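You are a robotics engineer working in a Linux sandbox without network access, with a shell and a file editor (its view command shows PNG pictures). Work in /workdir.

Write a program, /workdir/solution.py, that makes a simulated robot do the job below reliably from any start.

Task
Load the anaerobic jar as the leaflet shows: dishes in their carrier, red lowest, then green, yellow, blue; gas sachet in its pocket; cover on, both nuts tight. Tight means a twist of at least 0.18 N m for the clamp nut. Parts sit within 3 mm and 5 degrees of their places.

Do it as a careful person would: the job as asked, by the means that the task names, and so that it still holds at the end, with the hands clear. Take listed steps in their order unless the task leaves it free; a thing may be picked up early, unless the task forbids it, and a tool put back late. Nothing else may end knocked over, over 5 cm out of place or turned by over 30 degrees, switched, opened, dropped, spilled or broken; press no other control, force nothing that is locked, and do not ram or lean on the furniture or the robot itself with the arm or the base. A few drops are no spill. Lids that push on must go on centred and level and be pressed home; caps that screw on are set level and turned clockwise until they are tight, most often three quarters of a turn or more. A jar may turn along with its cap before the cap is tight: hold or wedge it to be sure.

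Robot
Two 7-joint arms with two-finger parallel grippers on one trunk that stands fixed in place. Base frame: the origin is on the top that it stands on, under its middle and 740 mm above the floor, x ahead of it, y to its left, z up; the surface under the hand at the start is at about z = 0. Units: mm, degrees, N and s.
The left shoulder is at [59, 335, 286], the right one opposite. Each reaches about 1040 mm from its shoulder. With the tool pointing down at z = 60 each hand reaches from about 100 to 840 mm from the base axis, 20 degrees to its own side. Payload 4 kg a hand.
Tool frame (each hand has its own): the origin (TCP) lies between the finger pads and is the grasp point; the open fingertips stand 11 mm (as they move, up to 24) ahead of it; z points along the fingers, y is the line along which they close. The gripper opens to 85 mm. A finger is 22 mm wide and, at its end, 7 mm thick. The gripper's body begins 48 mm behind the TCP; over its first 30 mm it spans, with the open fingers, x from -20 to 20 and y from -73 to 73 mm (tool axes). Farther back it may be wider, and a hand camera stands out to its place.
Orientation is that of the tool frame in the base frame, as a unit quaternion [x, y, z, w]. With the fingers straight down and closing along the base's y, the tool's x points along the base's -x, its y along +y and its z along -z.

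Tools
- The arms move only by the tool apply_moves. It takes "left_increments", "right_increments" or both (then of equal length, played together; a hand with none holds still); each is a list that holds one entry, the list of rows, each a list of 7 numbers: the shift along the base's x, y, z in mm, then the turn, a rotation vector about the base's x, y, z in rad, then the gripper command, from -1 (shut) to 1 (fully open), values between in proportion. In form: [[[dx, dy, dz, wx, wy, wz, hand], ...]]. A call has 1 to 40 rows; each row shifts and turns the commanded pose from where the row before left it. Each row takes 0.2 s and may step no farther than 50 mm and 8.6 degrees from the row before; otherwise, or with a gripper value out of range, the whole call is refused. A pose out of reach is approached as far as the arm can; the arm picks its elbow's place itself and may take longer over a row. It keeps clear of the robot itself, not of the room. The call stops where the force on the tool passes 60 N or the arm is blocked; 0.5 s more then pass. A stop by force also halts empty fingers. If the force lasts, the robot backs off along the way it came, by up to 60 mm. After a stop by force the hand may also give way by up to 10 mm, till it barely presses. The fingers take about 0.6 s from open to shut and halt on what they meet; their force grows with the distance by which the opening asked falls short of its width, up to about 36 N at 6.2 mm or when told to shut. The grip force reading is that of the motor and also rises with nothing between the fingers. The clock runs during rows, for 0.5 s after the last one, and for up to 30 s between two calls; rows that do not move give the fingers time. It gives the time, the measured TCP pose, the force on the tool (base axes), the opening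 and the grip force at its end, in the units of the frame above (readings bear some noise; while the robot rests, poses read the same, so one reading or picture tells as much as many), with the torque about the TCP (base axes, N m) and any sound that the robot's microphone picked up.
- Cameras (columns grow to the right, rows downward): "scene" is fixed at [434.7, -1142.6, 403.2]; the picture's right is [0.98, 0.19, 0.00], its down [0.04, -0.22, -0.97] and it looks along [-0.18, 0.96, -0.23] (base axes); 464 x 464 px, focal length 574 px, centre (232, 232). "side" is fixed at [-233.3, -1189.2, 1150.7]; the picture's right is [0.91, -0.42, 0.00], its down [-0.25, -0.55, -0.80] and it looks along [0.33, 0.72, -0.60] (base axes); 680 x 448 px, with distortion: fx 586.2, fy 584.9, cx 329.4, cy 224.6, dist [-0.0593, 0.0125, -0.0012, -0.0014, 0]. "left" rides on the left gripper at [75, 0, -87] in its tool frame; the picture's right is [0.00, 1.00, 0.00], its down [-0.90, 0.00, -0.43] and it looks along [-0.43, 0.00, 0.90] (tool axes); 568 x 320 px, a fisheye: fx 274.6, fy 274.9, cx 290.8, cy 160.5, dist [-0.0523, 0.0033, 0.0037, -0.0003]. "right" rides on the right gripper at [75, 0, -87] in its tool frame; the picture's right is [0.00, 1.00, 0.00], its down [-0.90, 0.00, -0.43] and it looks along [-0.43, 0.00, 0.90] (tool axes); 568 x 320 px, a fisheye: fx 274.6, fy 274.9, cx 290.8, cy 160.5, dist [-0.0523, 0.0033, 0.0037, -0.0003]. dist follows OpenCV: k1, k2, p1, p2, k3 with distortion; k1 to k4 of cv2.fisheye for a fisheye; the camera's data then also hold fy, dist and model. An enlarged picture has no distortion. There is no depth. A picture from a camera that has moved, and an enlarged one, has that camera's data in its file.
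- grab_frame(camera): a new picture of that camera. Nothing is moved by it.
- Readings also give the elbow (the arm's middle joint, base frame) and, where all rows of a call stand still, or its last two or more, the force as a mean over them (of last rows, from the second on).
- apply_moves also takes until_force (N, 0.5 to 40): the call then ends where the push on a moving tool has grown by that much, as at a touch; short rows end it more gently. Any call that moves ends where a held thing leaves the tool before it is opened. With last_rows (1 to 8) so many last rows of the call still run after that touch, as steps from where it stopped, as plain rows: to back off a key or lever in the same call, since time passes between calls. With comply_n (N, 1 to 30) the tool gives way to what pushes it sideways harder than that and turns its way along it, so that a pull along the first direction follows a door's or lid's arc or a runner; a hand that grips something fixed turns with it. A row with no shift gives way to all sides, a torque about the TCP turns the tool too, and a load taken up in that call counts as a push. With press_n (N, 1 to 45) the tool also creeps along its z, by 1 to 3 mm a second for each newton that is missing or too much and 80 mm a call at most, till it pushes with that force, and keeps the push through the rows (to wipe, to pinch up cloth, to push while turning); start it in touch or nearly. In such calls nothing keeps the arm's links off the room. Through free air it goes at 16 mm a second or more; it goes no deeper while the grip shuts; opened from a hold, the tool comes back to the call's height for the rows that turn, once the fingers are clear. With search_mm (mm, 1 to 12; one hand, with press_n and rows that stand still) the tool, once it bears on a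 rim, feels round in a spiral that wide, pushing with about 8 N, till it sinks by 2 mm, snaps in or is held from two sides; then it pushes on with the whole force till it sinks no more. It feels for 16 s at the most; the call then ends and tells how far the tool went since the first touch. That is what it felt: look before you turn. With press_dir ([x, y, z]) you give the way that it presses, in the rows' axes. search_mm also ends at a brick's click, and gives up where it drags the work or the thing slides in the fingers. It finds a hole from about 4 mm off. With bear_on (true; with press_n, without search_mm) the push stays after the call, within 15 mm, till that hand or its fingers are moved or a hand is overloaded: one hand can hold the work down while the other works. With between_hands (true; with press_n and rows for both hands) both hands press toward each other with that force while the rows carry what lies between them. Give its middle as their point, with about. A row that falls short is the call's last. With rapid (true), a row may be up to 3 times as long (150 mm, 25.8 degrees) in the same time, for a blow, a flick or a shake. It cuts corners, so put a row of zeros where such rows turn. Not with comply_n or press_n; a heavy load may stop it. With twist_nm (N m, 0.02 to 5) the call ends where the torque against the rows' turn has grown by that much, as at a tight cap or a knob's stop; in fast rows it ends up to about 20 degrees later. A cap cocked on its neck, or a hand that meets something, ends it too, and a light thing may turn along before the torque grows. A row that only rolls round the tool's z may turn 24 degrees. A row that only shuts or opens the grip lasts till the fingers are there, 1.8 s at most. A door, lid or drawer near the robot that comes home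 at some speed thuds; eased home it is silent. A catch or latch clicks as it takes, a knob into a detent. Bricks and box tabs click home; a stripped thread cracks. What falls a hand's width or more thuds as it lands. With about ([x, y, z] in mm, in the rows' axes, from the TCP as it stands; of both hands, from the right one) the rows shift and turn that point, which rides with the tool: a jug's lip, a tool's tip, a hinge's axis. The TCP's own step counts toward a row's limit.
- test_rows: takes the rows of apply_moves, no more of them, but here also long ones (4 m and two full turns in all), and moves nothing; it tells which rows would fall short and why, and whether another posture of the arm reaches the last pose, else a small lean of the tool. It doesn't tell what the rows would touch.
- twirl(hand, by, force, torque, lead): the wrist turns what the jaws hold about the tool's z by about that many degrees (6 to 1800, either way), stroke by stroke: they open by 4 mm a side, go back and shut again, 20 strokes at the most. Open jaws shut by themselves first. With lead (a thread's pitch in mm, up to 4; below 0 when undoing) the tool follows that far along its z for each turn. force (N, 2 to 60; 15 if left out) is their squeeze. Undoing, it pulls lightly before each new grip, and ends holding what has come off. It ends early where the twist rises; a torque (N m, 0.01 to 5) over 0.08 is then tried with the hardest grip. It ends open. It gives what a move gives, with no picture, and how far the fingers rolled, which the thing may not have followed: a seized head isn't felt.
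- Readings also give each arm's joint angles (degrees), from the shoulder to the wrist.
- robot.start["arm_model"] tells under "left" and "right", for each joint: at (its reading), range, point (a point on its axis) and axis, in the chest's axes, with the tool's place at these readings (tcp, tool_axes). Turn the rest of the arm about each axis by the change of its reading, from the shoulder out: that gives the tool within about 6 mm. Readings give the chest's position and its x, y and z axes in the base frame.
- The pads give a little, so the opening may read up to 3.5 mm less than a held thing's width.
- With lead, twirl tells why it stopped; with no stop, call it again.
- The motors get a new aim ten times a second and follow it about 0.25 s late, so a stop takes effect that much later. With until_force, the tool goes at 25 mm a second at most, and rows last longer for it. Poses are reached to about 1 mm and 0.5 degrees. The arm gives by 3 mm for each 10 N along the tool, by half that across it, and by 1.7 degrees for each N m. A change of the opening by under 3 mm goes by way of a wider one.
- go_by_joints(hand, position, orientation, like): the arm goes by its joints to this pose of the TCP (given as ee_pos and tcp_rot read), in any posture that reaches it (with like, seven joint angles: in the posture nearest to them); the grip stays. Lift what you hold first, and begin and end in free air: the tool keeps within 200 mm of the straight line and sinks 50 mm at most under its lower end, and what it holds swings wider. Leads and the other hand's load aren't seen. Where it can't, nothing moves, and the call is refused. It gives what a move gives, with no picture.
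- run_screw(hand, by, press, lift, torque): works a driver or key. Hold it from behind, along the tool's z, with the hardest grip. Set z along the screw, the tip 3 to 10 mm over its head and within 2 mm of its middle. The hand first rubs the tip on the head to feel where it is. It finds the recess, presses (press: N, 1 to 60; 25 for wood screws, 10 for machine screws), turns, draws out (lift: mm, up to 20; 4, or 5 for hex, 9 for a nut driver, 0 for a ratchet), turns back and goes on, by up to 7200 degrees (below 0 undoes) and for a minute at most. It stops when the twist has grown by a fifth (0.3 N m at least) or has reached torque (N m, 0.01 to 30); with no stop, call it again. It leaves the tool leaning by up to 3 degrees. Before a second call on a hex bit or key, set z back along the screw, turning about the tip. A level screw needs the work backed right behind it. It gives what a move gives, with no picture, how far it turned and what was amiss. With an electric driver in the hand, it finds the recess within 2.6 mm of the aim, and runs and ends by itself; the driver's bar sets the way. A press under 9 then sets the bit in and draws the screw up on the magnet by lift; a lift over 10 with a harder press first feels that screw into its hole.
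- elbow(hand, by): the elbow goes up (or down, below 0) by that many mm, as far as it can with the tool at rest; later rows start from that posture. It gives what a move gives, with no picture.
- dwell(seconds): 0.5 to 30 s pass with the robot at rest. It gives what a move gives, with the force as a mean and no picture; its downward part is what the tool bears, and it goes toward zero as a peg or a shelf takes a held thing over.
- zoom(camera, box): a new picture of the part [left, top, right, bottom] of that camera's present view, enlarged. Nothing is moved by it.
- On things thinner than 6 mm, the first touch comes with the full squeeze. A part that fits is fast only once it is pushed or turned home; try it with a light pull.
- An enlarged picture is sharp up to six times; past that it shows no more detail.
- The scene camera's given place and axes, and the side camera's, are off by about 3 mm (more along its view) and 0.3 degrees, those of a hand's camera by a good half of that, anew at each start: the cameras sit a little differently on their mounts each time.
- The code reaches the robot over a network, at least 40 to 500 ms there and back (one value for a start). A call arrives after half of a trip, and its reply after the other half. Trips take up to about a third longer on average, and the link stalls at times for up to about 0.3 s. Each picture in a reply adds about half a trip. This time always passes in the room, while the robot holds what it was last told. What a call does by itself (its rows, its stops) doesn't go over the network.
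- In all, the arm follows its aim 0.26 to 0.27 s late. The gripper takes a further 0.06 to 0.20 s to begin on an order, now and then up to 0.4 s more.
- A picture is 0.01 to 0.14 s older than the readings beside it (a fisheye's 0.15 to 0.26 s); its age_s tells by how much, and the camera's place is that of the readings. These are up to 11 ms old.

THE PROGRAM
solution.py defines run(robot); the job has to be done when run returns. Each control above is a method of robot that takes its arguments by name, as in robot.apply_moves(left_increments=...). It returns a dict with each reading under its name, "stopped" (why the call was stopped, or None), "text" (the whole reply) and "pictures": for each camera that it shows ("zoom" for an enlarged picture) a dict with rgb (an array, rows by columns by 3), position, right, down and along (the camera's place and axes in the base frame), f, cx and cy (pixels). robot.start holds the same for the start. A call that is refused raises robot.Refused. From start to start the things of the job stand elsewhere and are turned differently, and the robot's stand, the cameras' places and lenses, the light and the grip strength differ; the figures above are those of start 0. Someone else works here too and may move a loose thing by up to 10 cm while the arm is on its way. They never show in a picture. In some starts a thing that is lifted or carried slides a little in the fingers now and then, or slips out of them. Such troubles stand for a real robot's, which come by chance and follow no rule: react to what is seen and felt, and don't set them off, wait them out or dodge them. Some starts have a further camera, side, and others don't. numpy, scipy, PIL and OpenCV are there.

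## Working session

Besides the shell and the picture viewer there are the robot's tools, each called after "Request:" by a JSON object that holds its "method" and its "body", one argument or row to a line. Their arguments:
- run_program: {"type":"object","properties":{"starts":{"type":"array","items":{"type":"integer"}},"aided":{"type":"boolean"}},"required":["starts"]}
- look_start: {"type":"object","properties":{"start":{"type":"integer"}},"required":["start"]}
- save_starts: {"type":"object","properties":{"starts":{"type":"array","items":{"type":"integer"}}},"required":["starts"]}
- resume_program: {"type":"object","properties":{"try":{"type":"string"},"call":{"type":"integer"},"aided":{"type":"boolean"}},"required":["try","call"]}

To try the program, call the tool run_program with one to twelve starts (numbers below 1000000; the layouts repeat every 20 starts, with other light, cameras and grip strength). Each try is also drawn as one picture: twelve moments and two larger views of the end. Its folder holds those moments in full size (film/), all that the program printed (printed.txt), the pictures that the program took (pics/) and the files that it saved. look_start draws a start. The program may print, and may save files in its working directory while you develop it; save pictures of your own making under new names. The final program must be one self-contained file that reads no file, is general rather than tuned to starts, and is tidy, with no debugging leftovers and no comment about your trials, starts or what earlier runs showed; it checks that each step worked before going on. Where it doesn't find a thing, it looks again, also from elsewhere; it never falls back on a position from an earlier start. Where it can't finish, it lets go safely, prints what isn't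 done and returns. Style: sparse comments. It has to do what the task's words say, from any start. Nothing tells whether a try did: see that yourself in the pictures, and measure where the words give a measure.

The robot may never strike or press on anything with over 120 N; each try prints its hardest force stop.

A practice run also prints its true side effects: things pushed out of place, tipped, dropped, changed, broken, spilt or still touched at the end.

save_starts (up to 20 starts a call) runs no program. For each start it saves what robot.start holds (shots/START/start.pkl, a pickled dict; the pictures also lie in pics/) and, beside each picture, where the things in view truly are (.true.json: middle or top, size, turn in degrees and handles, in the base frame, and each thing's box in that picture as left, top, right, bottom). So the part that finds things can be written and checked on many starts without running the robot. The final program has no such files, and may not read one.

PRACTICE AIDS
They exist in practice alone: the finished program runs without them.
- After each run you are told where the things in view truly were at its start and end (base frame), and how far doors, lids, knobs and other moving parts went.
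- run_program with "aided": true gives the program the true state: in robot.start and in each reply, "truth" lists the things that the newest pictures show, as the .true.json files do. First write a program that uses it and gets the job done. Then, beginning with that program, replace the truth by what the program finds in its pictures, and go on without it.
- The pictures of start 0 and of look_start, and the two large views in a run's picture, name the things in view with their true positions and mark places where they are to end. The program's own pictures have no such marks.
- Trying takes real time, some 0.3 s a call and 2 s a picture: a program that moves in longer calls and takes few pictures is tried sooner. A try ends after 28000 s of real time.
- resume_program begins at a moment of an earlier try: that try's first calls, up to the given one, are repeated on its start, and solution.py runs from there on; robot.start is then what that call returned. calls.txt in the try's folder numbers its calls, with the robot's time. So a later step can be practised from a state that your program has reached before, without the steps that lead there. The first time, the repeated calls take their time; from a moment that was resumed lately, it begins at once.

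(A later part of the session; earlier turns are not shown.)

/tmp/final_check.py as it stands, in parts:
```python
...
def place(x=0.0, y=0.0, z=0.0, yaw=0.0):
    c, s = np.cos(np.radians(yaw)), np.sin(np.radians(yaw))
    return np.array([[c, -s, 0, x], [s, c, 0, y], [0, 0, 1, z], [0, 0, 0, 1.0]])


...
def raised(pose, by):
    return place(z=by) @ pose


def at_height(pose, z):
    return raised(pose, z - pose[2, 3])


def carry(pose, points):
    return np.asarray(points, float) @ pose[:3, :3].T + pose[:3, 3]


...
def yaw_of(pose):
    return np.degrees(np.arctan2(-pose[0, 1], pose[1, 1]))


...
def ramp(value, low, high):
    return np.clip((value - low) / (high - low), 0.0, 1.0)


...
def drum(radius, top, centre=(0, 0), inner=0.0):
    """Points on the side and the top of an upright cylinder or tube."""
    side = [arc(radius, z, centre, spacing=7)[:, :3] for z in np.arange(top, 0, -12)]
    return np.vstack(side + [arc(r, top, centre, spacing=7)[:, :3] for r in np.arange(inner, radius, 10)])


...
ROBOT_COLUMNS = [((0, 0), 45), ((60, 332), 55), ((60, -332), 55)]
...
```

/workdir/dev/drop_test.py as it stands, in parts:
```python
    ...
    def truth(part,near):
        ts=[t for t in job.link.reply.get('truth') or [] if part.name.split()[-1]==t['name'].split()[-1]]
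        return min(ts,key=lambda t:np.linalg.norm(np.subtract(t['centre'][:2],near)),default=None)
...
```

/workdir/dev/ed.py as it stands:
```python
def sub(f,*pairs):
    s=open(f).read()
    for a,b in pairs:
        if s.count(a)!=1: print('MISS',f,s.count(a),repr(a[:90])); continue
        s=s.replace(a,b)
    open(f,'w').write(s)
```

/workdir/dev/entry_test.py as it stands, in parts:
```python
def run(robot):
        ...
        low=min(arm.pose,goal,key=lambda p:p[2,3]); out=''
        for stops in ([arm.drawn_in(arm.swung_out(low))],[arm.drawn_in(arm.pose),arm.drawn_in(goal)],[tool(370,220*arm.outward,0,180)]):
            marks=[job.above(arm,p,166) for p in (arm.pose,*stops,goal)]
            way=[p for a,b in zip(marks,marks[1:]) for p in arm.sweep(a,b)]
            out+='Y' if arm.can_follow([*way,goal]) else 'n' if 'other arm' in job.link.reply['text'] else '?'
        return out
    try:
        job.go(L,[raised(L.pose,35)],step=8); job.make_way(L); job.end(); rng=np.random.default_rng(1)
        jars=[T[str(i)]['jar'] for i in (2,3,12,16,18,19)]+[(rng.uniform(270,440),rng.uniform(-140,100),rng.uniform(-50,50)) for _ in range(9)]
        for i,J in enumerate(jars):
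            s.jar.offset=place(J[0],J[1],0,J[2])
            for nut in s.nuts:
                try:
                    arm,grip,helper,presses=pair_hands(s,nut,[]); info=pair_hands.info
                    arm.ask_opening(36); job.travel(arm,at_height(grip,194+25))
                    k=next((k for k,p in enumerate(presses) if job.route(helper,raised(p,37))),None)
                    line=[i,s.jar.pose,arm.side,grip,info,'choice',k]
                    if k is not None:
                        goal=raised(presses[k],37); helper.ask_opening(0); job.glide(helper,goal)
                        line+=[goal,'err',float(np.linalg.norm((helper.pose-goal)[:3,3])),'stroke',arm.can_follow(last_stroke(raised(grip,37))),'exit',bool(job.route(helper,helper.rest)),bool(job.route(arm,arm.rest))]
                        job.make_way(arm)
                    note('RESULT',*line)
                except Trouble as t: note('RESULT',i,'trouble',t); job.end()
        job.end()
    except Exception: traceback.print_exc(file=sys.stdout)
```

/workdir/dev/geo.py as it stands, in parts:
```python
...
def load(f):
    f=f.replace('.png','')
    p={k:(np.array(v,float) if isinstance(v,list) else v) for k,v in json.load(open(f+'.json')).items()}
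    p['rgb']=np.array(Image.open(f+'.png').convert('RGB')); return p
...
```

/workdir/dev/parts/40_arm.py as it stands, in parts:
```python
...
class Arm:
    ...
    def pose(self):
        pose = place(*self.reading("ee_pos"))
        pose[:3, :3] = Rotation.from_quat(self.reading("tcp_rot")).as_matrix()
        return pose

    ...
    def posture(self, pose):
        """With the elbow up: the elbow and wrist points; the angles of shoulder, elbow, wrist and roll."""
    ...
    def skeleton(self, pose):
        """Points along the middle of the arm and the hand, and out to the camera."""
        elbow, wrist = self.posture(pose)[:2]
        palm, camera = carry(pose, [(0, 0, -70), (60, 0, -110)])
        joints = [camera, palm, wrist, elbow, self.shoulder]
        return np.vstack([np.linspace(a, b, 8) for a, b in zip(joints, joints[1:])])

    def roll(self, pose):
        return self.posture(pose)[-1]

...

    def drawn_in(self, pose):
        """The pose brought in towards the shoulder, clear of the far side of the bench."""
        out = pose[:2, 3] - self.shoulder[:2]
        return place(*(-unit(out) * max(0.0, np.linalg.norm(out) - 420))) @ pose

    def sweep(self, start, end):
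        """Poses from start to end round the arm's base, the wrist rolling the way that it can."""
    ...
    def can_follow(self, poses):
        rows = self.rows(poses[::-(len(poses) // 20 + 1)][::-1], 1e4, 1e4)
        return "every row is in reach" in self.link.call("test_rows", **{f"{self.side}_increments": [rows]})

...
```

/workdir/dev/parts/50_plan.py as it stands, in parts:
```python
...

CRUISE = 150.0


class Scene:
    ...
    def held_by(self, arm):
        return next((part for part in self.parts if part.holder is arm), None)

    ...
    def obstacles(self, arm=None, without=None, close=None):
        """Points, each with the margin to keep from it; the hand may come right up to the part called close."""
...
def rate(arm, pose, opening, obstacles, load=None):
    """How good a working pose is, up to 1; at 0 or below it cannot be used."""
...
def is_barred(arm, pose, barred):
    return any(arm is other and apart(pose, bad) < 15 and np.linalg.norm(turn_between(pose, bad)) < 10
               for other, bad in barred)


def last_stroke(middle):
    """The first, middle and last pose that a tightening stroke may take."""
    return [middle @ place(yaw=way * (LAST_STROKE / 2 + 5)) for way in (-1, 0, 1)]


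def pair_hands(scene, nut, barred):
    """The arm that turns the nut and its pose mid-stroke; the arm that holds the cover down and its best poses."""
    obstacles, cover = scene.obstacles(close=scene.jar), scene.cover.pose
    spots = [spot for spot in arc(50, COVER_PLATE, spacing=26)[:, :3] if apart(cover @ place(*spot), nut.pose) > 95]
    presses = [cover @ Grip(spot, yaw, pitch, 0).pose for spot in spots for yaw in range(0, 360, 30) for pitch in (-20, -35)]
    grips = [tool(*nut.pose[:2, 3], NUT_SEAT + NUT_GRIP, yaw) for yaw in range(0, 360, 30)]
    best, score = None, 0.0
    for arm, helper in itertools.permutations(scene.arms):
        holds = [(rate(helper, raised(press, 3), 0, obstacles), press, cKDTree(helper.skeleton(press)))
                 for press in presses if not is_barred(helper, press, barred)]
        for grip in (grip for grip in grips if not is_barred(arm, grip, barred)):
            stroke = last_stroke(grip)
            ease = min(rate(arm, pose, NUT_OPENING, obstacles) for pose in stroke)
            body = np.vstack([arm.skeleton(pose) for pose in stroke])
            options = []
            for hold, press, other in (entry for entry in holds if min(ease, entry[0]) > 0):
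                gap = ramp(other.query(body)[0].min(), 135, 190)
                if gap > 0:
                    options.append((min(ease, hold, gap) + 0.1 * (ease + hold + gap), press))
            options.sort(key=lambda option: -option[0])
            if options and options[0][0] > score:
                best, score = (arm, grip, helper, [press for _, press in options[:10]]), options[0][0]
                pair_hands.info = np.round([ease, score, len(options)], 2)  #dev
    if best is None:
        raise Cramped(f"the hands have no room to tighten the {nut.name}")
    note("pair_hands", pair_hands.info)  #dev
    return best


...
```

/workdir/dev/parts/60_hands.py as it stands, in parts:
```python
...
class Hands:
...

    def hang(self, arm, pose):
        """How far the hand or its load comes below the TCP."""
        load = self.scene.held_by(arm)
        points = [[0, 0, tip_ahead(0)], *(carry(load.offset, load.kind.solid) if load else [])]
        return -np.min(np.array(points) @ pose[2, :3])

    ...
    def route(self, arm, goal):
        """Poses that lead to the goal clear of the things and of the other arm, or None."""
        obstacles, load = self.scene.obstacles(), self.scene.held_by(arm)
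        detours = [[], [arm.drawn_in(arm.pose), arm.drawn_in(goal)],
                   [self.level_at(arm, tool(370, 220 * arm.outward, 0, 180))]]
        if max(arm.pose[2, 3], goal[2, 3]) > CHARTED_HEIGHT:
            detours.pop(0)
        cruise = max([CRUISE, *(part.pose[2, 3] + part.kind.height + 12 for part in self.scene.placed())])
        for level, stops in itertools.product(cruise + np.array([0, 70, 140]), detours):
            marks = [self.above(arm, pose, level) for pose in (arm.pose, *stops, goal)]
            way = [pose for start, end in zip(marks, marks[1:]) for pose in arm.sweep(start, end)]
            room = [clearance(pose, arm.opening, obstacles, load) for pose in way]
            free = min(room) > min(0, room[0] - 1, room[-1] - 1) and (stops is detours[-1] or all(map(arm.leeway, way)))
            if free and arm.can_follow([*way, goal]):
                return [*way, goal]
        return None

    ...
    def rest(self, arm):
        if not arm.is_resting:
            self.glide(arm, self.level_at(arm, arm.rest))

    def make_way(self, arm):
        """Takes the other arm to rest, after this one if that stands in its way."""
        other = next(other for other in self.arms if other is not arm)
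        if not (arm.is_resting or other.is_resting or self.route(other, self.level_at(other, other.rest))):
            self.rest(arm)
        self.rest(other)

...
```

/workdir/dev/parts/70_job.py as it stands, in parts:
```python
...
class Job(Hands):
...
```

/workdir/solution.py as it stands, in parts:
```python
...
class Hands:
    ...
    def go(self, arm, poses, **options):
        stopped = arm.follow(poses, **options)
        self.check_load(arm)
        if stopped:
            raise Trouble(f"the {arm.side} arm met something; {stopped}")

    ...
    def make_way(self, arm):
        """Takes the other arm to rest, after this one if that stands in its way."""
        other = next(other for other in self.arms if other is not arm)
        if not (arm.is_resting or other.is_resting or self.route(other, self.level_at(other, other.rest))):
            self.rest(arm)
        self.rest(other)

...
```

```bash
cd /workdir/dev; cat > /tmp/e.py <<'EOF'
from ed import sub
sub('parts/40_arm.py',
('''    def roll(self, pose):
''','''    def gap(self, way, other):
        """How near the middles of the two arms come while this one goes that way."""
        return cKDTree(other.skeleton(other.pose)).query(np.vstack([self.skeleton(pose) for pose in way]))[0].min()

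    def roll(self, pose):
'''))
sub('parts/50_plan.py',
('''def pair_hands(''','''def way_in(arm, pose):
    """The points that the arm passes as it comes from rest to the pose."""
    stop = arm.drawn_in(raised(pose, 25))
    way = [*arm.sweep(arm.rest, stop), *arm.sweep(stop, pose)]
    return cKDTree(np.vstack([arm.skeleton(step) for step in way[::-2]]))


def pair_hands('''),
('''        holds = [(rate(helper, raised(press, 3), 0, obstacles), press, cKDTree(helper.skeleton(press)))
                 for press in presses if not is_barred(helper, press, barred)]
''','''        holds = [(rate(helper, raised(press, 3), 0, obstacles), press) for press in presses]
        holds = [(hold, press, way_in(helper, press)) for hold, press in holds
                 if hold > 0 and not is_barred(helper, press, barred)]
'''),
('''            for hold, press, other in (entry for entry in holds if min(ease, entry[0]) > 0):
                gap = ramp(other.query(body)[0].min(), 135, 190)
''','''            for hold, press, other in holds if ease > 0 else ():
                gap = ramp(other.query(body)[0].min(), ARMS_APART + 15, 190)
'''),
('''CRUISE = 150.0
''','''CRUISE, ARMS_APART = 150.0, 115.0
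'''))
sub('parts/60_hands.py',
('''        obstacles, load = self.scene.obstacles(), self.scene.held_by(arm)
        detours''','''        obstacles, load, other = self.scene.obstacles(), self.scene.held_by(arm), self.other(arm)
        detours'''),
('''            if free and arm.can_follow([*way, goal]):
''','''            if free and (other.is_resting or arm.gap(way, other) > ARMS_APART) and arm.can_follow([*way, goal]):
'''),
('''    def hang(self, arm, pose):
''','''    def other(self, arm):
        return next(other for other in self.arms if other is not arm)

    def hang(self, arm, pose):
'''),
('''        other = next(other for other in self.arms if other is not arm)
        if not (arm''','''        other = self.other(arm)
        if not (arm'''))
EOF
PYTHONPATH=. python3 /tmp/e.py; cat > /tmp/g.py <<'EOF'
import re,pickle,sys,json,time,numpy as np
exec(''.join(open(f'/workdir/dev/parts/{n}').read() for n in sorted(__import__('os').listdir('/workdir/dev/parts')) if n.endswith('.py')))
def note(*a): pass
T=json.load(open('/workdir/dev/truth.json'))
class R: start=pickle.load(open(f'/workdir/shots/17/start.pkl','rb'))
job=Job(R()); s=job.scene
for p,b in s.berths.items(): p.holder,p.offset,p.seated=b.receiver,b.seats[0].copy(),True
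s.nuts[1].offset=place(-83,0,127.8); s.stand.offset=place(299,-164,0,-103)
rng=np.random.default_rng(1)
jars=[T[str(i)]['jar'] for i in range(20)]+[(rng.uniform(270,440),rng.uniform(-140,100),rng.uniform(-50,50)) for _ in range(14)]
def gaps(h,a,G,P):
    tree=cKDTree(a.skeleton(at_height(G,194))); out=[]
    for stops in ([h.drawn_in(P)],):
        m=[h.rest,*stops,P]; way=[w for x,y in zip(m,m[1:]) for w in h.sweep(x,y)]
        out+=[round(min(tree.query(h.skeleton(w))[0].min() for w in way)),round(max(h.outward*h.skeleton(w)[:,1].max() if h.outward>0 else -h.skeleton(w)[:,1].min() for w in way)),round(min(map(h.reach,way)),1)]
    return out
for i,J in enumerate(jars):
    s.jar.offset=place(*J[:2],0,J[2]); Lf=T[str(i%20)].get('leaflet',[710,0,-90])
    s.surroundings=np.vstack([carry(place(*Lf[:2],0,Lf[2]),[(x,-99+150*t,15+265*t) for x in np.arange(-215,216,10) for t in np.linspace(0,1,30)]),*[drum(r,330,at) for at,r in ROBOT_COLUMNS]])
    for nut in s.nuts:
        t=time.time(); a,G,h,Ps=pair_hands(s,nut,[]); P=Ps[0]; t=time.time()-t
        end=round(cKDTree(h.skeleton(P)).query(np.vstack([a.skeleton(x) for x in last_stroke(G)]))[0].min())
        print(i,a.side,G[:2,3].round(),round(yaw_of(G)),P[:2,3].round(),round(yaw_of(P)),pair_hands.info,'end',end,'way',gaps(h,a,G,raised(P,25)),'wrist',h.posture(P)[1].round()[:2],round(t,1))
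EOF
python3 /tmp/g.py
```

```text
0 left [296.  94.] -120 [396.   1.] 125 [ 0.48  0.67 23.  ] end 166 way [179, 400, 1.0] wrist [ 498. -145.] 1.7
0 right [446.  24.] 180 [331. 105.] -85 [ 0.89  0.9  34.  ] end 170 way [172, 400, 1.0] wrist [316. 282.] 1.5
1 left [395. 185.] -150 [365.  44.] 100 [ 0.89  1.13 51.  ] end 183 way [185, 400, 1.0] wrist [ 396. -131.] 1.5
1 right [339.  29.] 150 [369. 170.] -80 [ 0.75  0.93 28.  ] end 177 way [185, 400, 1.0] wrist [338. 345.] 1.4
2 left [298. -70.] 30 [ 425. -122.] 146 [ 0.64  0.87 25.  ] end 177 way [178, 400, 1.0] wrist [ 572. -221.] 2.0
2 right [464. -82.] 150 [320. -59.] -4 [ 0.89  1.13 38.  ] end 187 way [188, 400, 1.0] wrist [143. -46.] 2.1
3 left [266. -42.] 30 [401. -65.] 158 [ 0.67  0.88 19.  ] end 177 way [172, 400, 1.0] wrist [ 565. -132.] 2.3
3 left [430. -18.] 180 [304. -72.] 8 [ 0.89  0.81 23.  ] end 177 way [163, 400, 0.9] wrist [128. -97.] 2.0
4 left [361.  73.] -60 [484.  19.] 117 [ 0.35  0.52 15.  ] end 168 way [162, 400, 1.0] wrist [ 564. -139.] 1.8
4 left [527.  65.] -150 [383.  52.] 27 [ 0.89  1.13 37.  ] end 183 way [185, 400, 1.0] wrist [225. -28.] 1.9
5 right [358. -70.] 150 [330.  73.] -84 [ 0.88  1.13 43.  ] end 187 way [188, 400, 1.0] wrist [311. 250.] 2.0
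5 left [340.  96.] -150 [343. -50.] 96 [ 0.89  1.08 43.  ] end 183 way [188, 400, 1.0] wrist [ 361. -227.] 1.9
6 right [488. 139.] 150 [413. 263.] -81 [ 0.8   1.05 42.  ] end 183 way [185, 445, 1.0] wrist [386. 439.] 1.2
6 left [384. 269.] -120 [459. 145.] 99 [ 0.88  1.13 35.  ] end 182 way [185, 400, 1.0] wrist [486. -31.] 1.1
7 right [360. -33.] 150 [347. 112.] -90 [ 0.84  1.09 40.  ] end 185 way [188, 400, 1.0] wrist [347. 290.] 1.5
7 left [360. 133.] -150 [347. -12.] 90 [ 0.89  1.13 47.  ] end 185 way [188, 400, 1.0] wrist [ 347. -190.] 1.7
8 right [296.   3.] 150 [316. 147.] -93 [ 0.72  0.95 29.  ] end 180 way [188, 400, 1.0] wrist [325. 325.] 1.4
8 left [304. 169.] -150 [284.  25.] 87 [ 0.89  1.13 44.  ] end 186 way [188, 400, 1.0] wrist [ 275. -153.] 1.6
9 right [452.   2.] 150 [452. 148.] -95 [ 0.89  1.13 44.  ] end 184 way [188, 400, 1.0] wrist [467. 325.] 1.6
9 left [466. 168.] -150 [434.  27.] 55 [ 0.89  1.13 49.  ] end 183 way [16, 400, 0.0] wrist [ 332. -119.] 1.7
10 right [430. -74.] 150 [412.  71.] -88 [ 0.89  1.13 46.  ] end 186 way [188, 400, 1.0] wrist [406. 248.] 1.7
10 left [424.  92.] -150 [416. -54.] 92 [ 0.89  1.13 47.  ] end 185 way [188, 400, 1.0] wrist [ 422. -231.] 1.7
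11 right [ 334. -113.] 150 [316.  32.] -88 [ 0.89  1.13 42.  ] end 186 way [188, 400, 1.0] wrist [310. 209.] 1.7
11 left [328.  53.] -150 [320. -93.] 92 [ 0.82  1.08 41.  ] end 185 way [188, 400, 1.0] wrist [ 326. -270.] 1.8
12 left [394. -13.] 180 [272. -82.] 24 [ 0.89  0.73 26.  ] end 164 way [161, 400, 0.8] wrist [ 175. -125.] 1.8
12 left [242. -81.] 30 [376. -73.] 144 [ 0.73  0.84 23.  ] end 168 way [169, 400, 1.0] wrist [ 520. -177.] 1.7
13 right [322. -46.] 150 [333.  99.] -89 [ 0.8   1.05 39.  ] end 183 way [188, 400, 1.0] wrist [330. 277.] 1.7
13 left [320. 120.] -150 [309. -25.] 91 [ 0.89  1.13 44.  ] end 185 way [188, 400, 1.0] wrist [ 312. -203.] 2.4
14 right [426.  51.] 150 [411. 196.] -89 [ 0.82  1.08 42.  ] end 186 way [188, 400, 1.0] wrist [408. 373.] 1.6
14 left [424. 217.] -150 [413.  72.] 91 [ 0.89  1.13 46.  ] end 185 way [188, 400, 1.0] wrist [ 416. -106.] 1.8
15 left [350. 102.] -150 [385. -38.] 82 [ 0.89  1.01 33.  ] end 175 way [185, 400, 1.0] wrist [ 360. -214.] 1.6
15 right [412. -52.] 150 [377.  88.] -98 [ 0.89  1.12 47.  ] end 183 way [185, 400, 1.0] wrist [402. 264.] 1.5
16 left [244.   5.] 30 [370. -49.] 172 [ 0.66  0.89 32.  ] end 177 way [178, 400, 1.0] wrist [546. -74.] 1.7
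16 right [408. -19.] 180 [282.  35.] -8 [ 0.89  0.74 21.  ] end 177 way [159, 400, 1.0] wrist [106.  60.] 1.6
17 right [367. -93.] 60 [485. -31.] -113 [ 0.39  0.57 17.  ] end 168 way [165, 400, 1.0] wrist [555. 133.] 1.7
17 right [531. -73.] -150 [387. -71.] -23 [ 0.89  1.13 34.  ] end 183 way [185, 400, 1.0] wrist [223.  -1.] 1.6
18 right [444. -23.] 180 [315.  24.] -5 [ 0.89  0.82 30.  ] end 177 way [163, 400, 1.0] wrist [138.  39.] 1.6
18 left [278.  -9.] 30 [405. -62.] 145 [ 0.62  0.78 23.  ] end 176 way [172, 400, 1.0] wrist [ 550. -164.] 2.0
19 left [316. -33.] 30 [437. -97.] 140 [ 0.59  0.63 17.  ] end 175 way [169, 400, 1.0] wrist [ 573. -211.] 1.7
19 right [480. -61.] 180 [339. -23.] -10 [ 0.89  1.13 43.  ] end 187 way [188, 400, 1.0] wrist [164.   7.] 2.1
20 right [425.  40.] 150 [327. 141.] -96 [ 0.83  0.89 30.  ] end 170 way [172, 400, 1.0] wrist [344. 317.] 1.5
20 left [290. 136.] -120 [394.  37.] 114 [ 0.53  0.75 36.  ] end 173 way [185, 400, 1.0] wrist [ 468. -125.] 1.5
21 right [514. -76.] 150 [371. -44.] -8 [ 0.89  1.13 39.  ] end 187 way [188, 400, 1.0] wrist [195. -20.] 1.7
21 left [349. -54.] -30 [ 473. -113.] 142 [ 0.38  0.55 14.  ] end 177 way [158, 400, 1.0] wrist [ 613. -222.] 1.6
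22 right [493. -35.] 150 [349. -27.] -25 [ 0.89  1.13 32.  ] end 183 way [185, 400, 1.0] wrist [188.  48.] 1.7
22 right [328. -49.] 30 [454.   4.] -145 [ 0.32  0.49 18.  ] end 177 way [163, 400, 1.0] wrist [600. 106.] 1.7
23 left [358.  46.] -150 [243. -11.] 94 [0.85 0.48 8.  ] end 149 way [148, 400, 0.8] wrist [ 254. -188.] 1.4
23 right [192.  35.] -60 [338.  32.] -176 [ 0.89  1.1  34.  ] end 184 way [188, 400, 1.0] wrist [515.  44.] 1.6
24 right [404.  21.] 180 [277.  80.] -20 [ 0.89  0.7  22.  ] end 164 way [159, 400, 1.0] wrist [177. 116.] 1.5
24 right [248.  77.] -30 [385.  73.] -170 [ 0.72  0.91 25.  ] end 171 way [165, 400, 1.0] wrist [560. 105.] 1.6
25 right [ 429. -122.] 180 [288. -85.] -10 [ 0.89  1.13 39.  ] end 187 way [188, 400, 1.0] wrist [113. -55.] 2.0
25 left [265. -94.] 30 [ 403. -138.] 140 [ 0.7   0.95 40.  ] end 183 way [185, 400, 1.0] wrist [ 540. -251.] 2.1
26 left [380. -42.] 180 [ 266. -117.] 85 [ 0.89  0.58 21.  ] end 153 way [154, 400, 1.0] wrist [ 256. -223.] 1.9
26 left [ 229. -112.] 30 [365. -76.] 145 [ 0.76  0.89 22.  ] end 170 way [167, 400, 1.0] wrist [ 511. -178.] 2.0
27 left [373.  38.] -150 [299. -81.] 108 [ 0.85  0.9  34.  ] end 170 way [172, 400, 1.0] wrist [ 354. -250.] 1.6
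27 right [262. -85.] -30 [373.   8.] -162 [ 0.54  0.74 29.  ] end 178 way [183, 400, 1.0] wrist [542.  63.] 1.6
28 left [516.  40.] 150 [371.  42.] 4 [ 0.89  1.13 38.  ] end 187 way [188, 400, 1.0] wrist [193.  30.] 1.7
28 right [351.  28.] 30 [472.  84.] -116 [ 0.37  0.51 11.  ] end 168 way [154, 400, 1.0] wrist [550. 244.] 1.6
29 left [374. -41.] -150 [ 298. -159.] 107 [ 0.77  0.89 28.  ] end 170 way [172, 400, 1.0] wrist [ 350. -329.] 1.7
29 right [ 260. -162.] 120 [344. -44.] -103 [ 0.54  0.76 42.  ] end 181 way [185, 400, 1.0] wrist [384. 129.] 1.6
30 right [439. -94.] 150 [ 295. -106.] -18 [ 0.89  1.13 27.  ] end 183 way [185, 400, 1.0] wrist [125. -52.] 1.4
30 left [ 277. -130.] 30 [ 417. -125.] 132 [ 0.71  0.88 26.  ] end 170 way [172, 400, 1.0] wrist [ 537. -256.] 1.5
31 left [464.  62.] 180 [344. -18.] 12 [ 0.89  1.13 42.  ] end 183 way [184, 400, 1.0] wrist [170. -54.] 1.5
31 right [340. -48.] 120 [434.  62.] -108 [ 0.48  0.69 38.  ] end 178 way [185, 400, 1.0] wrist [489. 231.] 1.6
32 right [360. -19.] 150 [245.  38.] -94 [ 0.82  0.46 11.  ] end 149 way [148, 400, 0.5] wrist [258. 216.] 1.5
32 left [194.  -7.] 30 [338. -30.] 176 [ 0.75  1.01 44.  ] end 187 way [188, 400, 1.0] wrist [515. -43.] 1.6
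33 left [348.  62.] -150 [273. -49.] 95 [ 0.86  0.84 28.  ] end 168 way [169, 400, 1.0] wrist [ 290. -226.] 1.5
33 right [213. -34.] -30 [341.  33.] -175 [ 0.69  0.93 41.  ] end 183 way [185, 400, 1.0] wrist [518.  49.] 1.6
```

```bash
cd /workdir/dev; cat > /tmp/e.py <<'EOF'
from ed import sub
sub('parts/50_plan.py',
('''def way_in(arm, pose):
    """The points that the arm passes as it comes from rest to the pose."""
    stop = arm.drawn_in(raised(pose, 25))
    way = [*arm.sweep(arm.rest, stop), *arm.sweep(stop, pose)]
    return cKDTree(np.vstack([arm.skeleton(step) for step in way[::-2]]))
''','''def way_in(arm, pose):
    """The points that the arm takes up at the pose, and those that it passes on its way there from rest."""
    hover = raised(pose, 25)
    way = [*arm.sweep(arm.rest, arm.drawn_in(hover)), *arm.sweep(arm.drawn_in(hover), hover)]
    return cKDTree(arm.skeleton(pose)), cKDTree(np.vstack([arm.skeleton(step) for step in way[::-2]]))
'''),
('''(hold, press, way_in(helper, press)) for''','''(hold, press, *way_in(helper, press)) for'''),
('''            for hold, press, other in holds if ease > 0 else ():
                gap = ramp(other.query(body)[0].min(), ARMS_APART + 15, 190)
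''','''            for hold, press, there, passing in holds if ease > 0 else ():
                gap = min(ramp(there.query(body)[0].min(), 135, 190), ramp(passing.query(body)[0].min(), ARMS_APART, 145))
'''))
EOF
PYTHONPATH=. python3 /tmp/e.py; sed -i "s/'wrist',h.posture(P)\[1\].round()\[:2\],round(t,1))/'flex,roll',np.round(h.posture(P)[4:]),'inward',round(np.cross(unit(h.posture(P)[1]-h.posture(P)[0]),P[:3,2])@unit(np.cross([0,0,1],h.posture(P)[1]-h.shoulder)),2))/" /tmp/g.py; python3 /tmp/g.py
```

```text
0 right [296.  94.] -30 [432.  58.] -145 [ 0.66  0.85 10.  ] end 170 way [140, 400, 1.0] flex,roll [78. 42.] inward 0.87
0 left [446.  24.] -150 [308.  66.] 5 [ 0.89  1.13 22.  ] end 183 way [141, 400, 1.0] flex,roll [42. 63.] inward 0.37
1 left [395. 185.] -150 [365.  44.] 100 [ 0.89  1.13 46.  ] end 183 way [185, 400, 1.0] flex,roll [ 39. -67.] inward 0.34
1 right [339.  29.] 150 [369. 170.] -80 [ 0.75  0.98 32.  ] end 177 way [185, 400, 1.0] flex,roll [41. 48.] inward 0.32
2 left [298. -70.] 30 [ 440. -100.] 146 [ 0.64  0.88 30.  ] end 183 way [170, 400, 1.0] flex,roll [ 80. -38.] inward 0.89
2 right [464. -82.] -150 [322. -52.] -34 [ 0.89  1.13 35.  ] end 183 way [185, 400, 1.0] flex,roll [ 19. 128.] inward -0.01
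3 left [266. -42.] 60 [411. -41.] 158 [ 0.89  1.04 18.  ] end 178 way [162, 400, 1.0] flex,roll [ 83. -37.] inward 0.91
3 right [430. -18.] 180 [285. -19.] -22 [ 0.89  1.13 25.  ] end 183 way [148, 400, 1.0] flex,roll [ 29. -59.] inward 0.11
4 right [361.  73.] -30 [472. 123.] -153 [0.57 0.68 6.  ] end 162 way [143, 400, 1.0] flex,roll [88. 33.] inward 0.93
4 left [527.  65.] -150 [383.  52.] 27 [ 0.89  1.13 34.  ] end 183 way [185, 400, 1.0] flex,roll [19. 78.] inward 0.05
5 right [358. -70.] 150 [330.  73.] -84 [ 0.88  1.13 41.  ] end 187 way [188, 400, 1.0] flex,roll [33. 52.] inward 0.16
5 left [340.  96.] -150 [343. -50.] 96 [ 0.89  1.13 45.  ] end 183 way [188, 400, 1.0] flex,roll [ 40. -54.] inward 0.31
6 right [488. 139.] 180 [413. 263.] -81 [ 0.89  1.06 36.  ] end 179 way [185, 445, 1.0] flex,roll [51. 46.] inward 0.53
6 left [384. 269.] -120 [459. 145.] 99 [ 0.88  1.12 33.  ] end 182 way [185, 400, 1.0] flex,roll [ 45. -86.] inward 0.48
7 right [360. -33.] 150 [347. 112.] -90 [ 0.84  1.1  41.  ] end 185 way [188, 400, 1.0] flex,roll [41. 49.] inward 0.32
7 left [360. 133.] -150 [347. -12.] 90 [ 0.89  1.13 45.  ] end 185 way [188, 400, 1.0] flex,roll [ 34. -60.] inward 0.21
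8 right [296.   3.] 150 [316. 147.] -93 [ 0.72  0.96 29.  ] end 180 way [188, 400, 1.0] flex,roll [44. 43.] inward 0.38
8 left [304. 169.] -150 [284.  25.] 87 [ 0.89  1.13 42.  ] end 186 way [188, 400, 1.0] flex,roll [ 25. -60.] inward 0.04
9 right [452.   2.] 150 [452. 148.] -95 [ 0.89  1.13 42.  ] end 184 way [188, 400, 1.0] flex,roll [52. 54.] inward 0.55
9 left [466. 168.] -150 [441.  24.] 85 [ 0.89  1.13 42.  ] end 186 way [188, 400, 1.0] flex,roll [ 35. -75.] inward 0.29
10 right [430. -74.] 150 [412.  71.] -88 [ 0.89  1.13 44.  ] end 186 way [188, 400, 1.0] flex,roll [40. 60.] inward 0.33
10 left [424.  92.] -150 [409. -52.] 62 [ 0.89  1.13 47.  ] end 183 way [185, 400, 1.0] flex,roll [ 20. 131.] inward -0.0
11 right [ 334. -113.] 150 [316.  32.] -88 [ 0.89  1.13 41.  ] end 186 way [188, 400, 1.0] flex,roll [32. 55.] inward 0.14
11 left [328.  53.] -150 [320. -93.] 92 [ 0.82  1.08 41.  ] end 185 way [188, 400, 1.0] flex,roll [ 39. -49.] inward 0.28
12 left [394. -13.] 150 [265. -77.] -6 [ 0.89  1.06 22.  ] end 179 way [139, 400, 1.0] flex,roll [43. 44.] inward 0.37
12 left [242. -81.] 30 [379. -47.] 144 [ 0.73  0.86 21.  ] end 170 way [167, 400, 1.0] flex,roll [ 72. -42.] inward 0.82
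13 right [322. -46.] 150 [333.  99.] -89 [ 0.8   1.06 38.  ] end 183 way [188, 400, 1.0] flex,roll [38. 49.] inward 0.27
13 left [320. 120.] -150 [309. -25.] 91 [ 0.89  1.13 44.  ] end 185 way [188, 400, 1.0] flex,roll [ 33. -55.] inward 0.16
14 right [426.  51.] 150 [411. 196.] -89 [ 0.82  1.08 41.  ] end 186 way [188, 400, 1.0] flex,roll [50. 48.] inward 0.51
14 left [424. 217.] -150 [413.  72.] 91 [ 0.89  1.13 42.  ] end 185 way [188, 400, 1.0] flex,roll [ 35. -77.] inward 0.3
15 left [350. 102.] -150 [385. -38.] 82 [ 0.89  0.98 34.  ] end 175 way [185, 400, 1.0] flex,roll [ 32. -62.] inward 0.19
15 right [412. -52.] 150 [377.  88.] -98 [ 0.89  1.13 46.  ] end 183 way [185, 400, 1.0] flex,roll [46. 53.] inward 0.43
16 left [244.   5.] 60 [389.  -3.] 172 [ 0.89  1.11 24.  ] end 182 way [163, 400, 1.0] flex,roll [ 89. -33.] inward 0.93
16 right [408. -19.] 180 [266.  14.] -8 [ 0.89  1.13 30.  ] end 187 way [149, 400, 1.0] flex,roll [ 38. -52.] inward 0.27
17 left [367. -93.] 30 [ 481. -135.] 157 [0.58 0.63 4.  ] end 162 way [138, 400, 1.0] flex,roll [ 91. -30.] inward 0.94
17 right [531. -73.] -150 [387. -71.] -23 [ 0.89  1.13 28.  ] end 183 way [185, 400, 1.0] flex,roll [ 23. -80.] inward 0.12
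18 right [444. -23.] -150 [300.   2.] -5 [ 0.89  1.13 36.  ] end 187 way [154, 400, 1.0] flex,roll [ 38. -56.] inward 0.28
18 left [278.  -9.] 60 [422. -34.] 175 [ 0.89  0.91 16.  ] end 179 way [161, 400, 1.0] flex,roll [ 93. -29.] inward 0.95
19 left [316. -33.] 30 [457. -71.] 170 [ 0.59  0.83 26.  ] end 187 way [157, 400, 1.0] flex,roll [ 95. -28.] inward 0.95
19 right [480. -61.] 180 [339. -23.] -10 [ 0.89  1.13 40.  ] end 187 way [188, 400, 1.0] flex,roll [ 33. -64.] inward 0.22
20 left [425.  40.] -150 [298. 100.] 24 [ 0.89  0.88 16.  ] end 170 way [156, 400, 1.0] flex,roll [30. 72.] inward 0.19
20 left [290. 136.] -120 [394.  37.] 114 [ 0.53  0.74 28.  ] end 173 way [185, 400, 1.0] flex,roll [ 53. -62.] inward 0.55
21 right [514. -76.] 150 [371. -44.] -8 [ 0.89  1.13 34.  ] end 187 way [188, 400, 1.0] flex,roll [ 34. -69.] inward 0.26
21 left [349. -54.] 30 [ 475. -107.] 172 [ 0.57  0.79 14.  ] end 177 way [149, 400, 1.0] flex,roll [ 97. -24.] inward 0.96
22 left [493. -35.] 150 [350. -60.] 5 [ 0.89  1.13 31.  ] end 187 way [168, 400, 1.0] flex,roll [31. 56.] inward 0.13
22 left [328. -49.] 30 [462. -80.] 155 [ 0.59  0.82 13.  ] end 177 way [149, 400, 1.0] flex,roll [ 88. -36.] inward 0.92
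23 left [358.  46.] 180 [216.  17.] 34 [ 0.89  0.93 15.  ] end 183 way [147, 400, 1.0] flex,roll [28. 53.] inward 0.05
23 left [192.  35.] 60 [336.  58.] -176 [ 0.89  1.13 27.  ] end 186 way [156, 400, 1.0] flex,roll [ 91. -33.] inward 0.94
24 right [404.  21.] -150 [271.  75.] 10 [ 0.89  1.06 17.  ] end 179 way [133, 400, 1.0] flex,roll [ 45. -44.] inward 0.42
24 right [248.  77.] -60 [385.  73.] -170 [ 0.89  0.9  23.  ] end 171 way [165, 400, 1.0] flex,roll [85. 28.] inward 0.94
25 right [ 429. -122.] 180 [288. -85.] -10 [ 0.89  1.13 34.  ] end 187 way [188, 400, 1.0] flex,roll [ 41. -65.] inward 0.36
25 left [265. -94.] 60 [ 406. -131.] 170 [ 0.89  0.97 25.  ] end 175 way [171, 400, 1.0] flex,roll [ 86. -22.] inward 0.96
26 left [380. -42.] 150 [ 252. -108.] -5 [ 0.89  0.73 15.  ] end 179 way [134, 400, 0.8] flex,roll [42. 41.] inward 0.35
26 left [ 229. -112.] 30 [365. -76.] 145 [ 0.76  0.86 18.  ] end 170 way [167, 400, 1.0] flex,roll [ 71. -38.] inward 0.83
27 left [373.  38.] 180 [255. -31.] 18 [ 0.89  0.88 30.  ] end 177 way [163, 400, 1.0] flex,roll [33. 50.] inward 0.14
27 right [262. -85.] -30 [373.   8.] -162 [ 0.54  0.76 37.  ] end 178 way [183, 400, 1.0] flex,roll [81. 37.] inward 0.89
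28 left [516.  40.] 150 [371.  42.] 4 [ 0.89  1.13 33.  ] end 187 way [188, 400, 1.0] flex,roll [37. 68.] inward 0.3
28 right [351.  28.] -30 [478.  80.] -146 [0.55 0.75 8.  ] end 177 way [152, 400, 1.0] flex,roll [85. 41.] inward 0.9
29 left [374. -41.] -150 [ 298. -159.] 107 [ 0.77  0.87 28.  ] end 170 way [172, 400, 1.0] flex,roll [ 50. -38.] inward 0.54
29 right [ 260. -162.] 120 [344. -44.] -103 [ 0.54  0.76 35.  ] end 181 way [185, 400, 1.0] flex,roll [40. 64.] inward 0.34
30 right [439. -94.] -150 [ 295. -106.] -18 [ 0.89  1.13 24.  ] end 183 way [185, 400, 1.0] flex,roll [ 36. -70.] inward 0.28
30 left [ 277. -130.] 30 [ 417. -125.] 132 [ 0.71  0.86 21.  ] end 170 way [172, 400, 1.0] flex,roll [ 71. -41.] inward 0.81
31 left [464.  62.] 180 [344. -18.] 12 [ 0.89  1.13 42.  ] end 183 way [184, 400, 1.0] flex,roll [30. 60.] inward 0.12
31 right [340. -48.] -30 [460.  32.] -168 [ 0.48  0.7  24.  ] end 181 way [169, 400, 1.0] flex,roll [96. 33.] inward 0.94
32 right [360. -19.] 180 [216. -15.] -34 [ 0.89  0.72 14.  ] end 179 way [131, 400, 1.0] flex,roll [ 28. -53.] inward 0.04
32 right [194.  -7.] -60 [338. -30.] 176 [ 0.89  1.13 33.  ] end 186 way [165, 400, 1.0] flex,roll [90. 30.] inward 0.94
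33 left [348.  62.] 180 [220.  14.] 35 [ 0.89  0.82 27.  ] end 177 way [153, 400, 0.9] flex,roll [27. 53.] inward 0.02
33 right [213. -34.] -30 [339.  39.] -145 [ 0.69  0.93 41.  ] end 183 way [188, 400, 1.0] flex,roll [68. 41.] inward 0.79
```

```bash
cd /workdir/dev; cat > /tmp/e.py <<'EOF'
from ed import sub
sub('parts/50_plan.py',
('''        holds = [(rate(helper, raised(press, 3), 0, obstacles), press) for press in presses]
''','''        holds = [(min(rate(helper, raised(press, 3), 0, obstacles), helper.flexion(press)), press) for press in presses]
'''))
sub('parts/40_arm.py',
('''    def drawn_in(self, pose):
''','''    def flexion(self, pose):
        """From 0 (hand and forearm in line, where the wrist flips) to 1."""
        return ramp(self.posture(pose)[-2], 14, 32)

    def drawn_in(self, pose):
'''))
sub('entry_test.py',
("jars=[T[str(i)]['jar'] for i in (2,3,12,16,18,19)]+[(rng.uniform(270,440),rng.uniform(-140,100),rng.uniform(-50,50)) for _ in range(9)]",
 "jars=[T[str(i)]['jar'] for i in (0,2,3,4,12,16,17,19)]+[(274.69,40.84,3.81),(317.67,-23.55,48.07),(347.09,-107.83,-9.69),(455,85,-95)]"),
("                        job.make_way(arm)\n","""                        job.go(arm,[raised(p,37) for p in last_stroke(grip)]+[at_height(grip,194+25)]); line+=['gap',round(helper.gap([helper.pose],arm))]
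                        job.make_way(arm)
"""))
EOF
PYTHONPATH=. python3 /tmp/e.py; python3 /tmp/g.py | awk '{print}' | cut -c1-150 | sed -n '1,10p;19,22p;25,26p;33,40p'; cat parts/*.py devrun.py entry_test.py > ../solution.py; python3 -m py_compile ../solution.py
```

```text
0 right [296.  94.] -30 [432.  58.] -145 [ 0.66  0.85 10.  ] end 170 way [140, 400, 1.0] flex,roll [78. 42.] inward 0.87
0 left [446.  24.] -150 [308.  66.] 5 [ 0.89  1.13 21.  ] end 183 way [141, 400, 1.0] flex,roll [42. 63.] inward 0.37
1 left [395. 185.] -150 [365.  44.] 100 [ 0.89  1.13 45.  ] end 183 way [185, 400, 1.0] flex,roll [ 39. -67.] inward 0.34
1 right [339.  29.] 150 [369. 170.] -80 [ 0.75  0.98 32.  ] end 177 way [185, 400, 1.0] flex,roll [41. 48.] inward 0.32
2 left [298. -70.] 30 [ 440. -100.] 146 [ 0.64  0.88 30.  ] end 183 way [170, 400, 1.0] flex,roll [ 80. -38.] inward 0.89
2 right [464. -82.] -150 [318. -85.] -4 [ 0.89  1.13 35.  ] end 187 way [187, 400, 1.0] flex,roll [ 43. -66.] inward 0.4
3 left [266. -42.] 60 [411. -41.] 158 [ 0.89  1.04 18.  ] end 178 way [162, 400, 1.0] flex,roll [ 83. -37.] inward 0.91
3 left [430. -18.] 150 [288. -51.] 8 [ 0.89  1.13 26.  ] end 187 way [155, 400, 1.0] flex,roll [35. 50.] inward 0.19
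4 right [361.  73.] -30 [472. 123.] -153 [0.57 0.68 6.  ] end 162 way [143, 400, 1.0] flex,roll [88. 33.] inward 0.93
4 left [527.  65.] -150 [381.  59.] -3 [ 0.89  1.13 34.  ] end 187 way [188, 400, 1.0] flex,roll [43. 68.] inward 0.41
9 right [452.   2.] 150 [452. 148.] -95 [ 0.89  1.13 40.  ] end 184 way [188, 400, 1.0] flex,roll [52. 54.] inward 0.55
9 left [466. 168.] -150 [441.  24.] 85 [ 0.89  1.13 42.  ] end 186 way [188, 400, 1.0] flex,roll [ 35. -75.] inward 0.29
10 right [430. -74.] 150 [412.  71.] -88 [ 0.89  1.13 43.  ] end 186 way [188, 400, 1.0] flex,roll [40. 60.] inward 0.33
10 left [424.  92.] -150 [416. -54.] 92 [ 0.89  1.13 44.  ] end 185 way [188, 400, 1.0] flex,roll [ 42. -61.] inward 0.38
12 left [394. -13.] 150 [265. -77.] -6 [ 0.89  1.06 22.  ] end 179 way [139, 400, 1.0] flex,roll [43. 44.] inward 0.37
12 left [242. -81.] 30 [379. -47.] 144 [ 0.73  0.86 21.  ] end 170 way [167, 400, 1.0] flex,roll [ 72. -42.] inward 0.82
16 left [244.   5.] 60 [389.  -3.] 172 [ 0.89  1.11 24.  ] end 182 way [163, 400, 1.0] flex,roll [ 89. -33.] inward 0.93
16 right [408. -19.] 180 [266.  14.] -8 [ 0.89  1.13 29.  ] end 187 way [149, 400, 1.0] flex,roll [ 38. -52.] inward 0.27
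17 left [367. -93.] 30 [ 481. -135.] 157 [0.58 0.63 4.  ] end 162 way [138, 400, 1.0] flex,roll [ 91. -30.] inward 0.94
17 right [531. -73.] -150 [396. -54.] 7 [ 0.89  1.01 28.  ] end 177 way [178, 400, 1.0] flex,roll [ 45. -68.] inward 0.44
18 right [444. -23.] -150 [300.   2.] -5 [ 0.89  1.13 35.  ] end 187 way [154, 400, 1.0] flex,roll [ 38. -56.] inward 0.28
18 left [278.  -9.] 60 [422. -34.] 175 [ 0.89  0.91 16.  ] end 179 way [161, 400, 1.0] flex,roll [ 93. -29.] inward 0.95
19 left [316. -33.] 30 [457. -71.] 170 [ 0.59  0.83 26.  ] end 187 way [157, 400, 1.0] flex,roll [ 95. -28.] inward 0.95
19 right [480. -61.] 180 [339. -23.] -10 [ 0.89  1.13 37.  ] end 187 way [188, 400, 1.0] flex,roll [ 33. -64.] inward 0.22
```

Request:
{"method": "resume_program", "body": {
  "try": "033_start117",
  "call": 761
}}

```text
start 117: the program ran to its end; ended at 2342 s after 643 calls; force stops 0; side effects: none; picture: runs/037_start117/film.png
truly, at the start (base frame, mm): anaerobic jar middle [449.0, -83.0, 69.0], turned -173.0 degrees; dish carrier middle [404.0, 321.0, 50.0], turned -78.0 degrees; culture dish middle [208.0, 411.0, 8.0], turned -125.0 degrees; culture dish middle [288.0, -47.0, 8.0], turned 90.0 degrees; culture dish middle [268.0, 205.0, 8.0], turned -89.0 degrees; culture dish middle [62.0, -112.0, 8.0], turned -34.0 degrees; gas sachet middle [299.0, -164.0, 53.0], turned -103.0 degrees; jar cover middle [461.0, -306.0, 18.0], turned -83.0 degrees; clamp nut middle [391.0, 221.0, 9.0], turned -22.0 degrees; clamp nut middle [178.0, -295.0, 9.0], turned 102.0 degrees; sachet stand middle [299.0, -164.0, 15.0], turned -103.0 degrees; jar leaflet middle [682.0, -107.0, 133.0], turned -88.0 degrees
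truly, at the end (base frame, mm): anaerobic jar middle [450.0, -84.0, 69.0], turned -176.0 degrees; dish carrier middle [449.0, -75.0, 58.0], turned -175.0 degrees; culture dish middle [449.0, -72.0, 19.0], turned -175.0 degrees; culture dish middle [449.0, -73.0, 33.0], turned -175.0 degrees; culture dish middle [449.0, -72.0, 48.0], turned -176.0 degrees; culture dish middle [449.0, -73.0, 63.0], turned -175.0 degrees; gas sachet middle [452.0, -122.0, 56.0], turned 4.0 degrees; jar cover middle [451.0, -84.0, 136.0], turned 4.0 degrees; clamp nut middle [533.0, -78.0, 136.0], turned 161.0 degrees; clamp nut middle [367.0, -91.0, 136.0], turned -12.0 degrees; float bell middle [370.0, -460.0, 18.0], turned -90.0 degrees; silicone bung middle [290.0, -540.0, 16.0], turned -90.0 degrees
```

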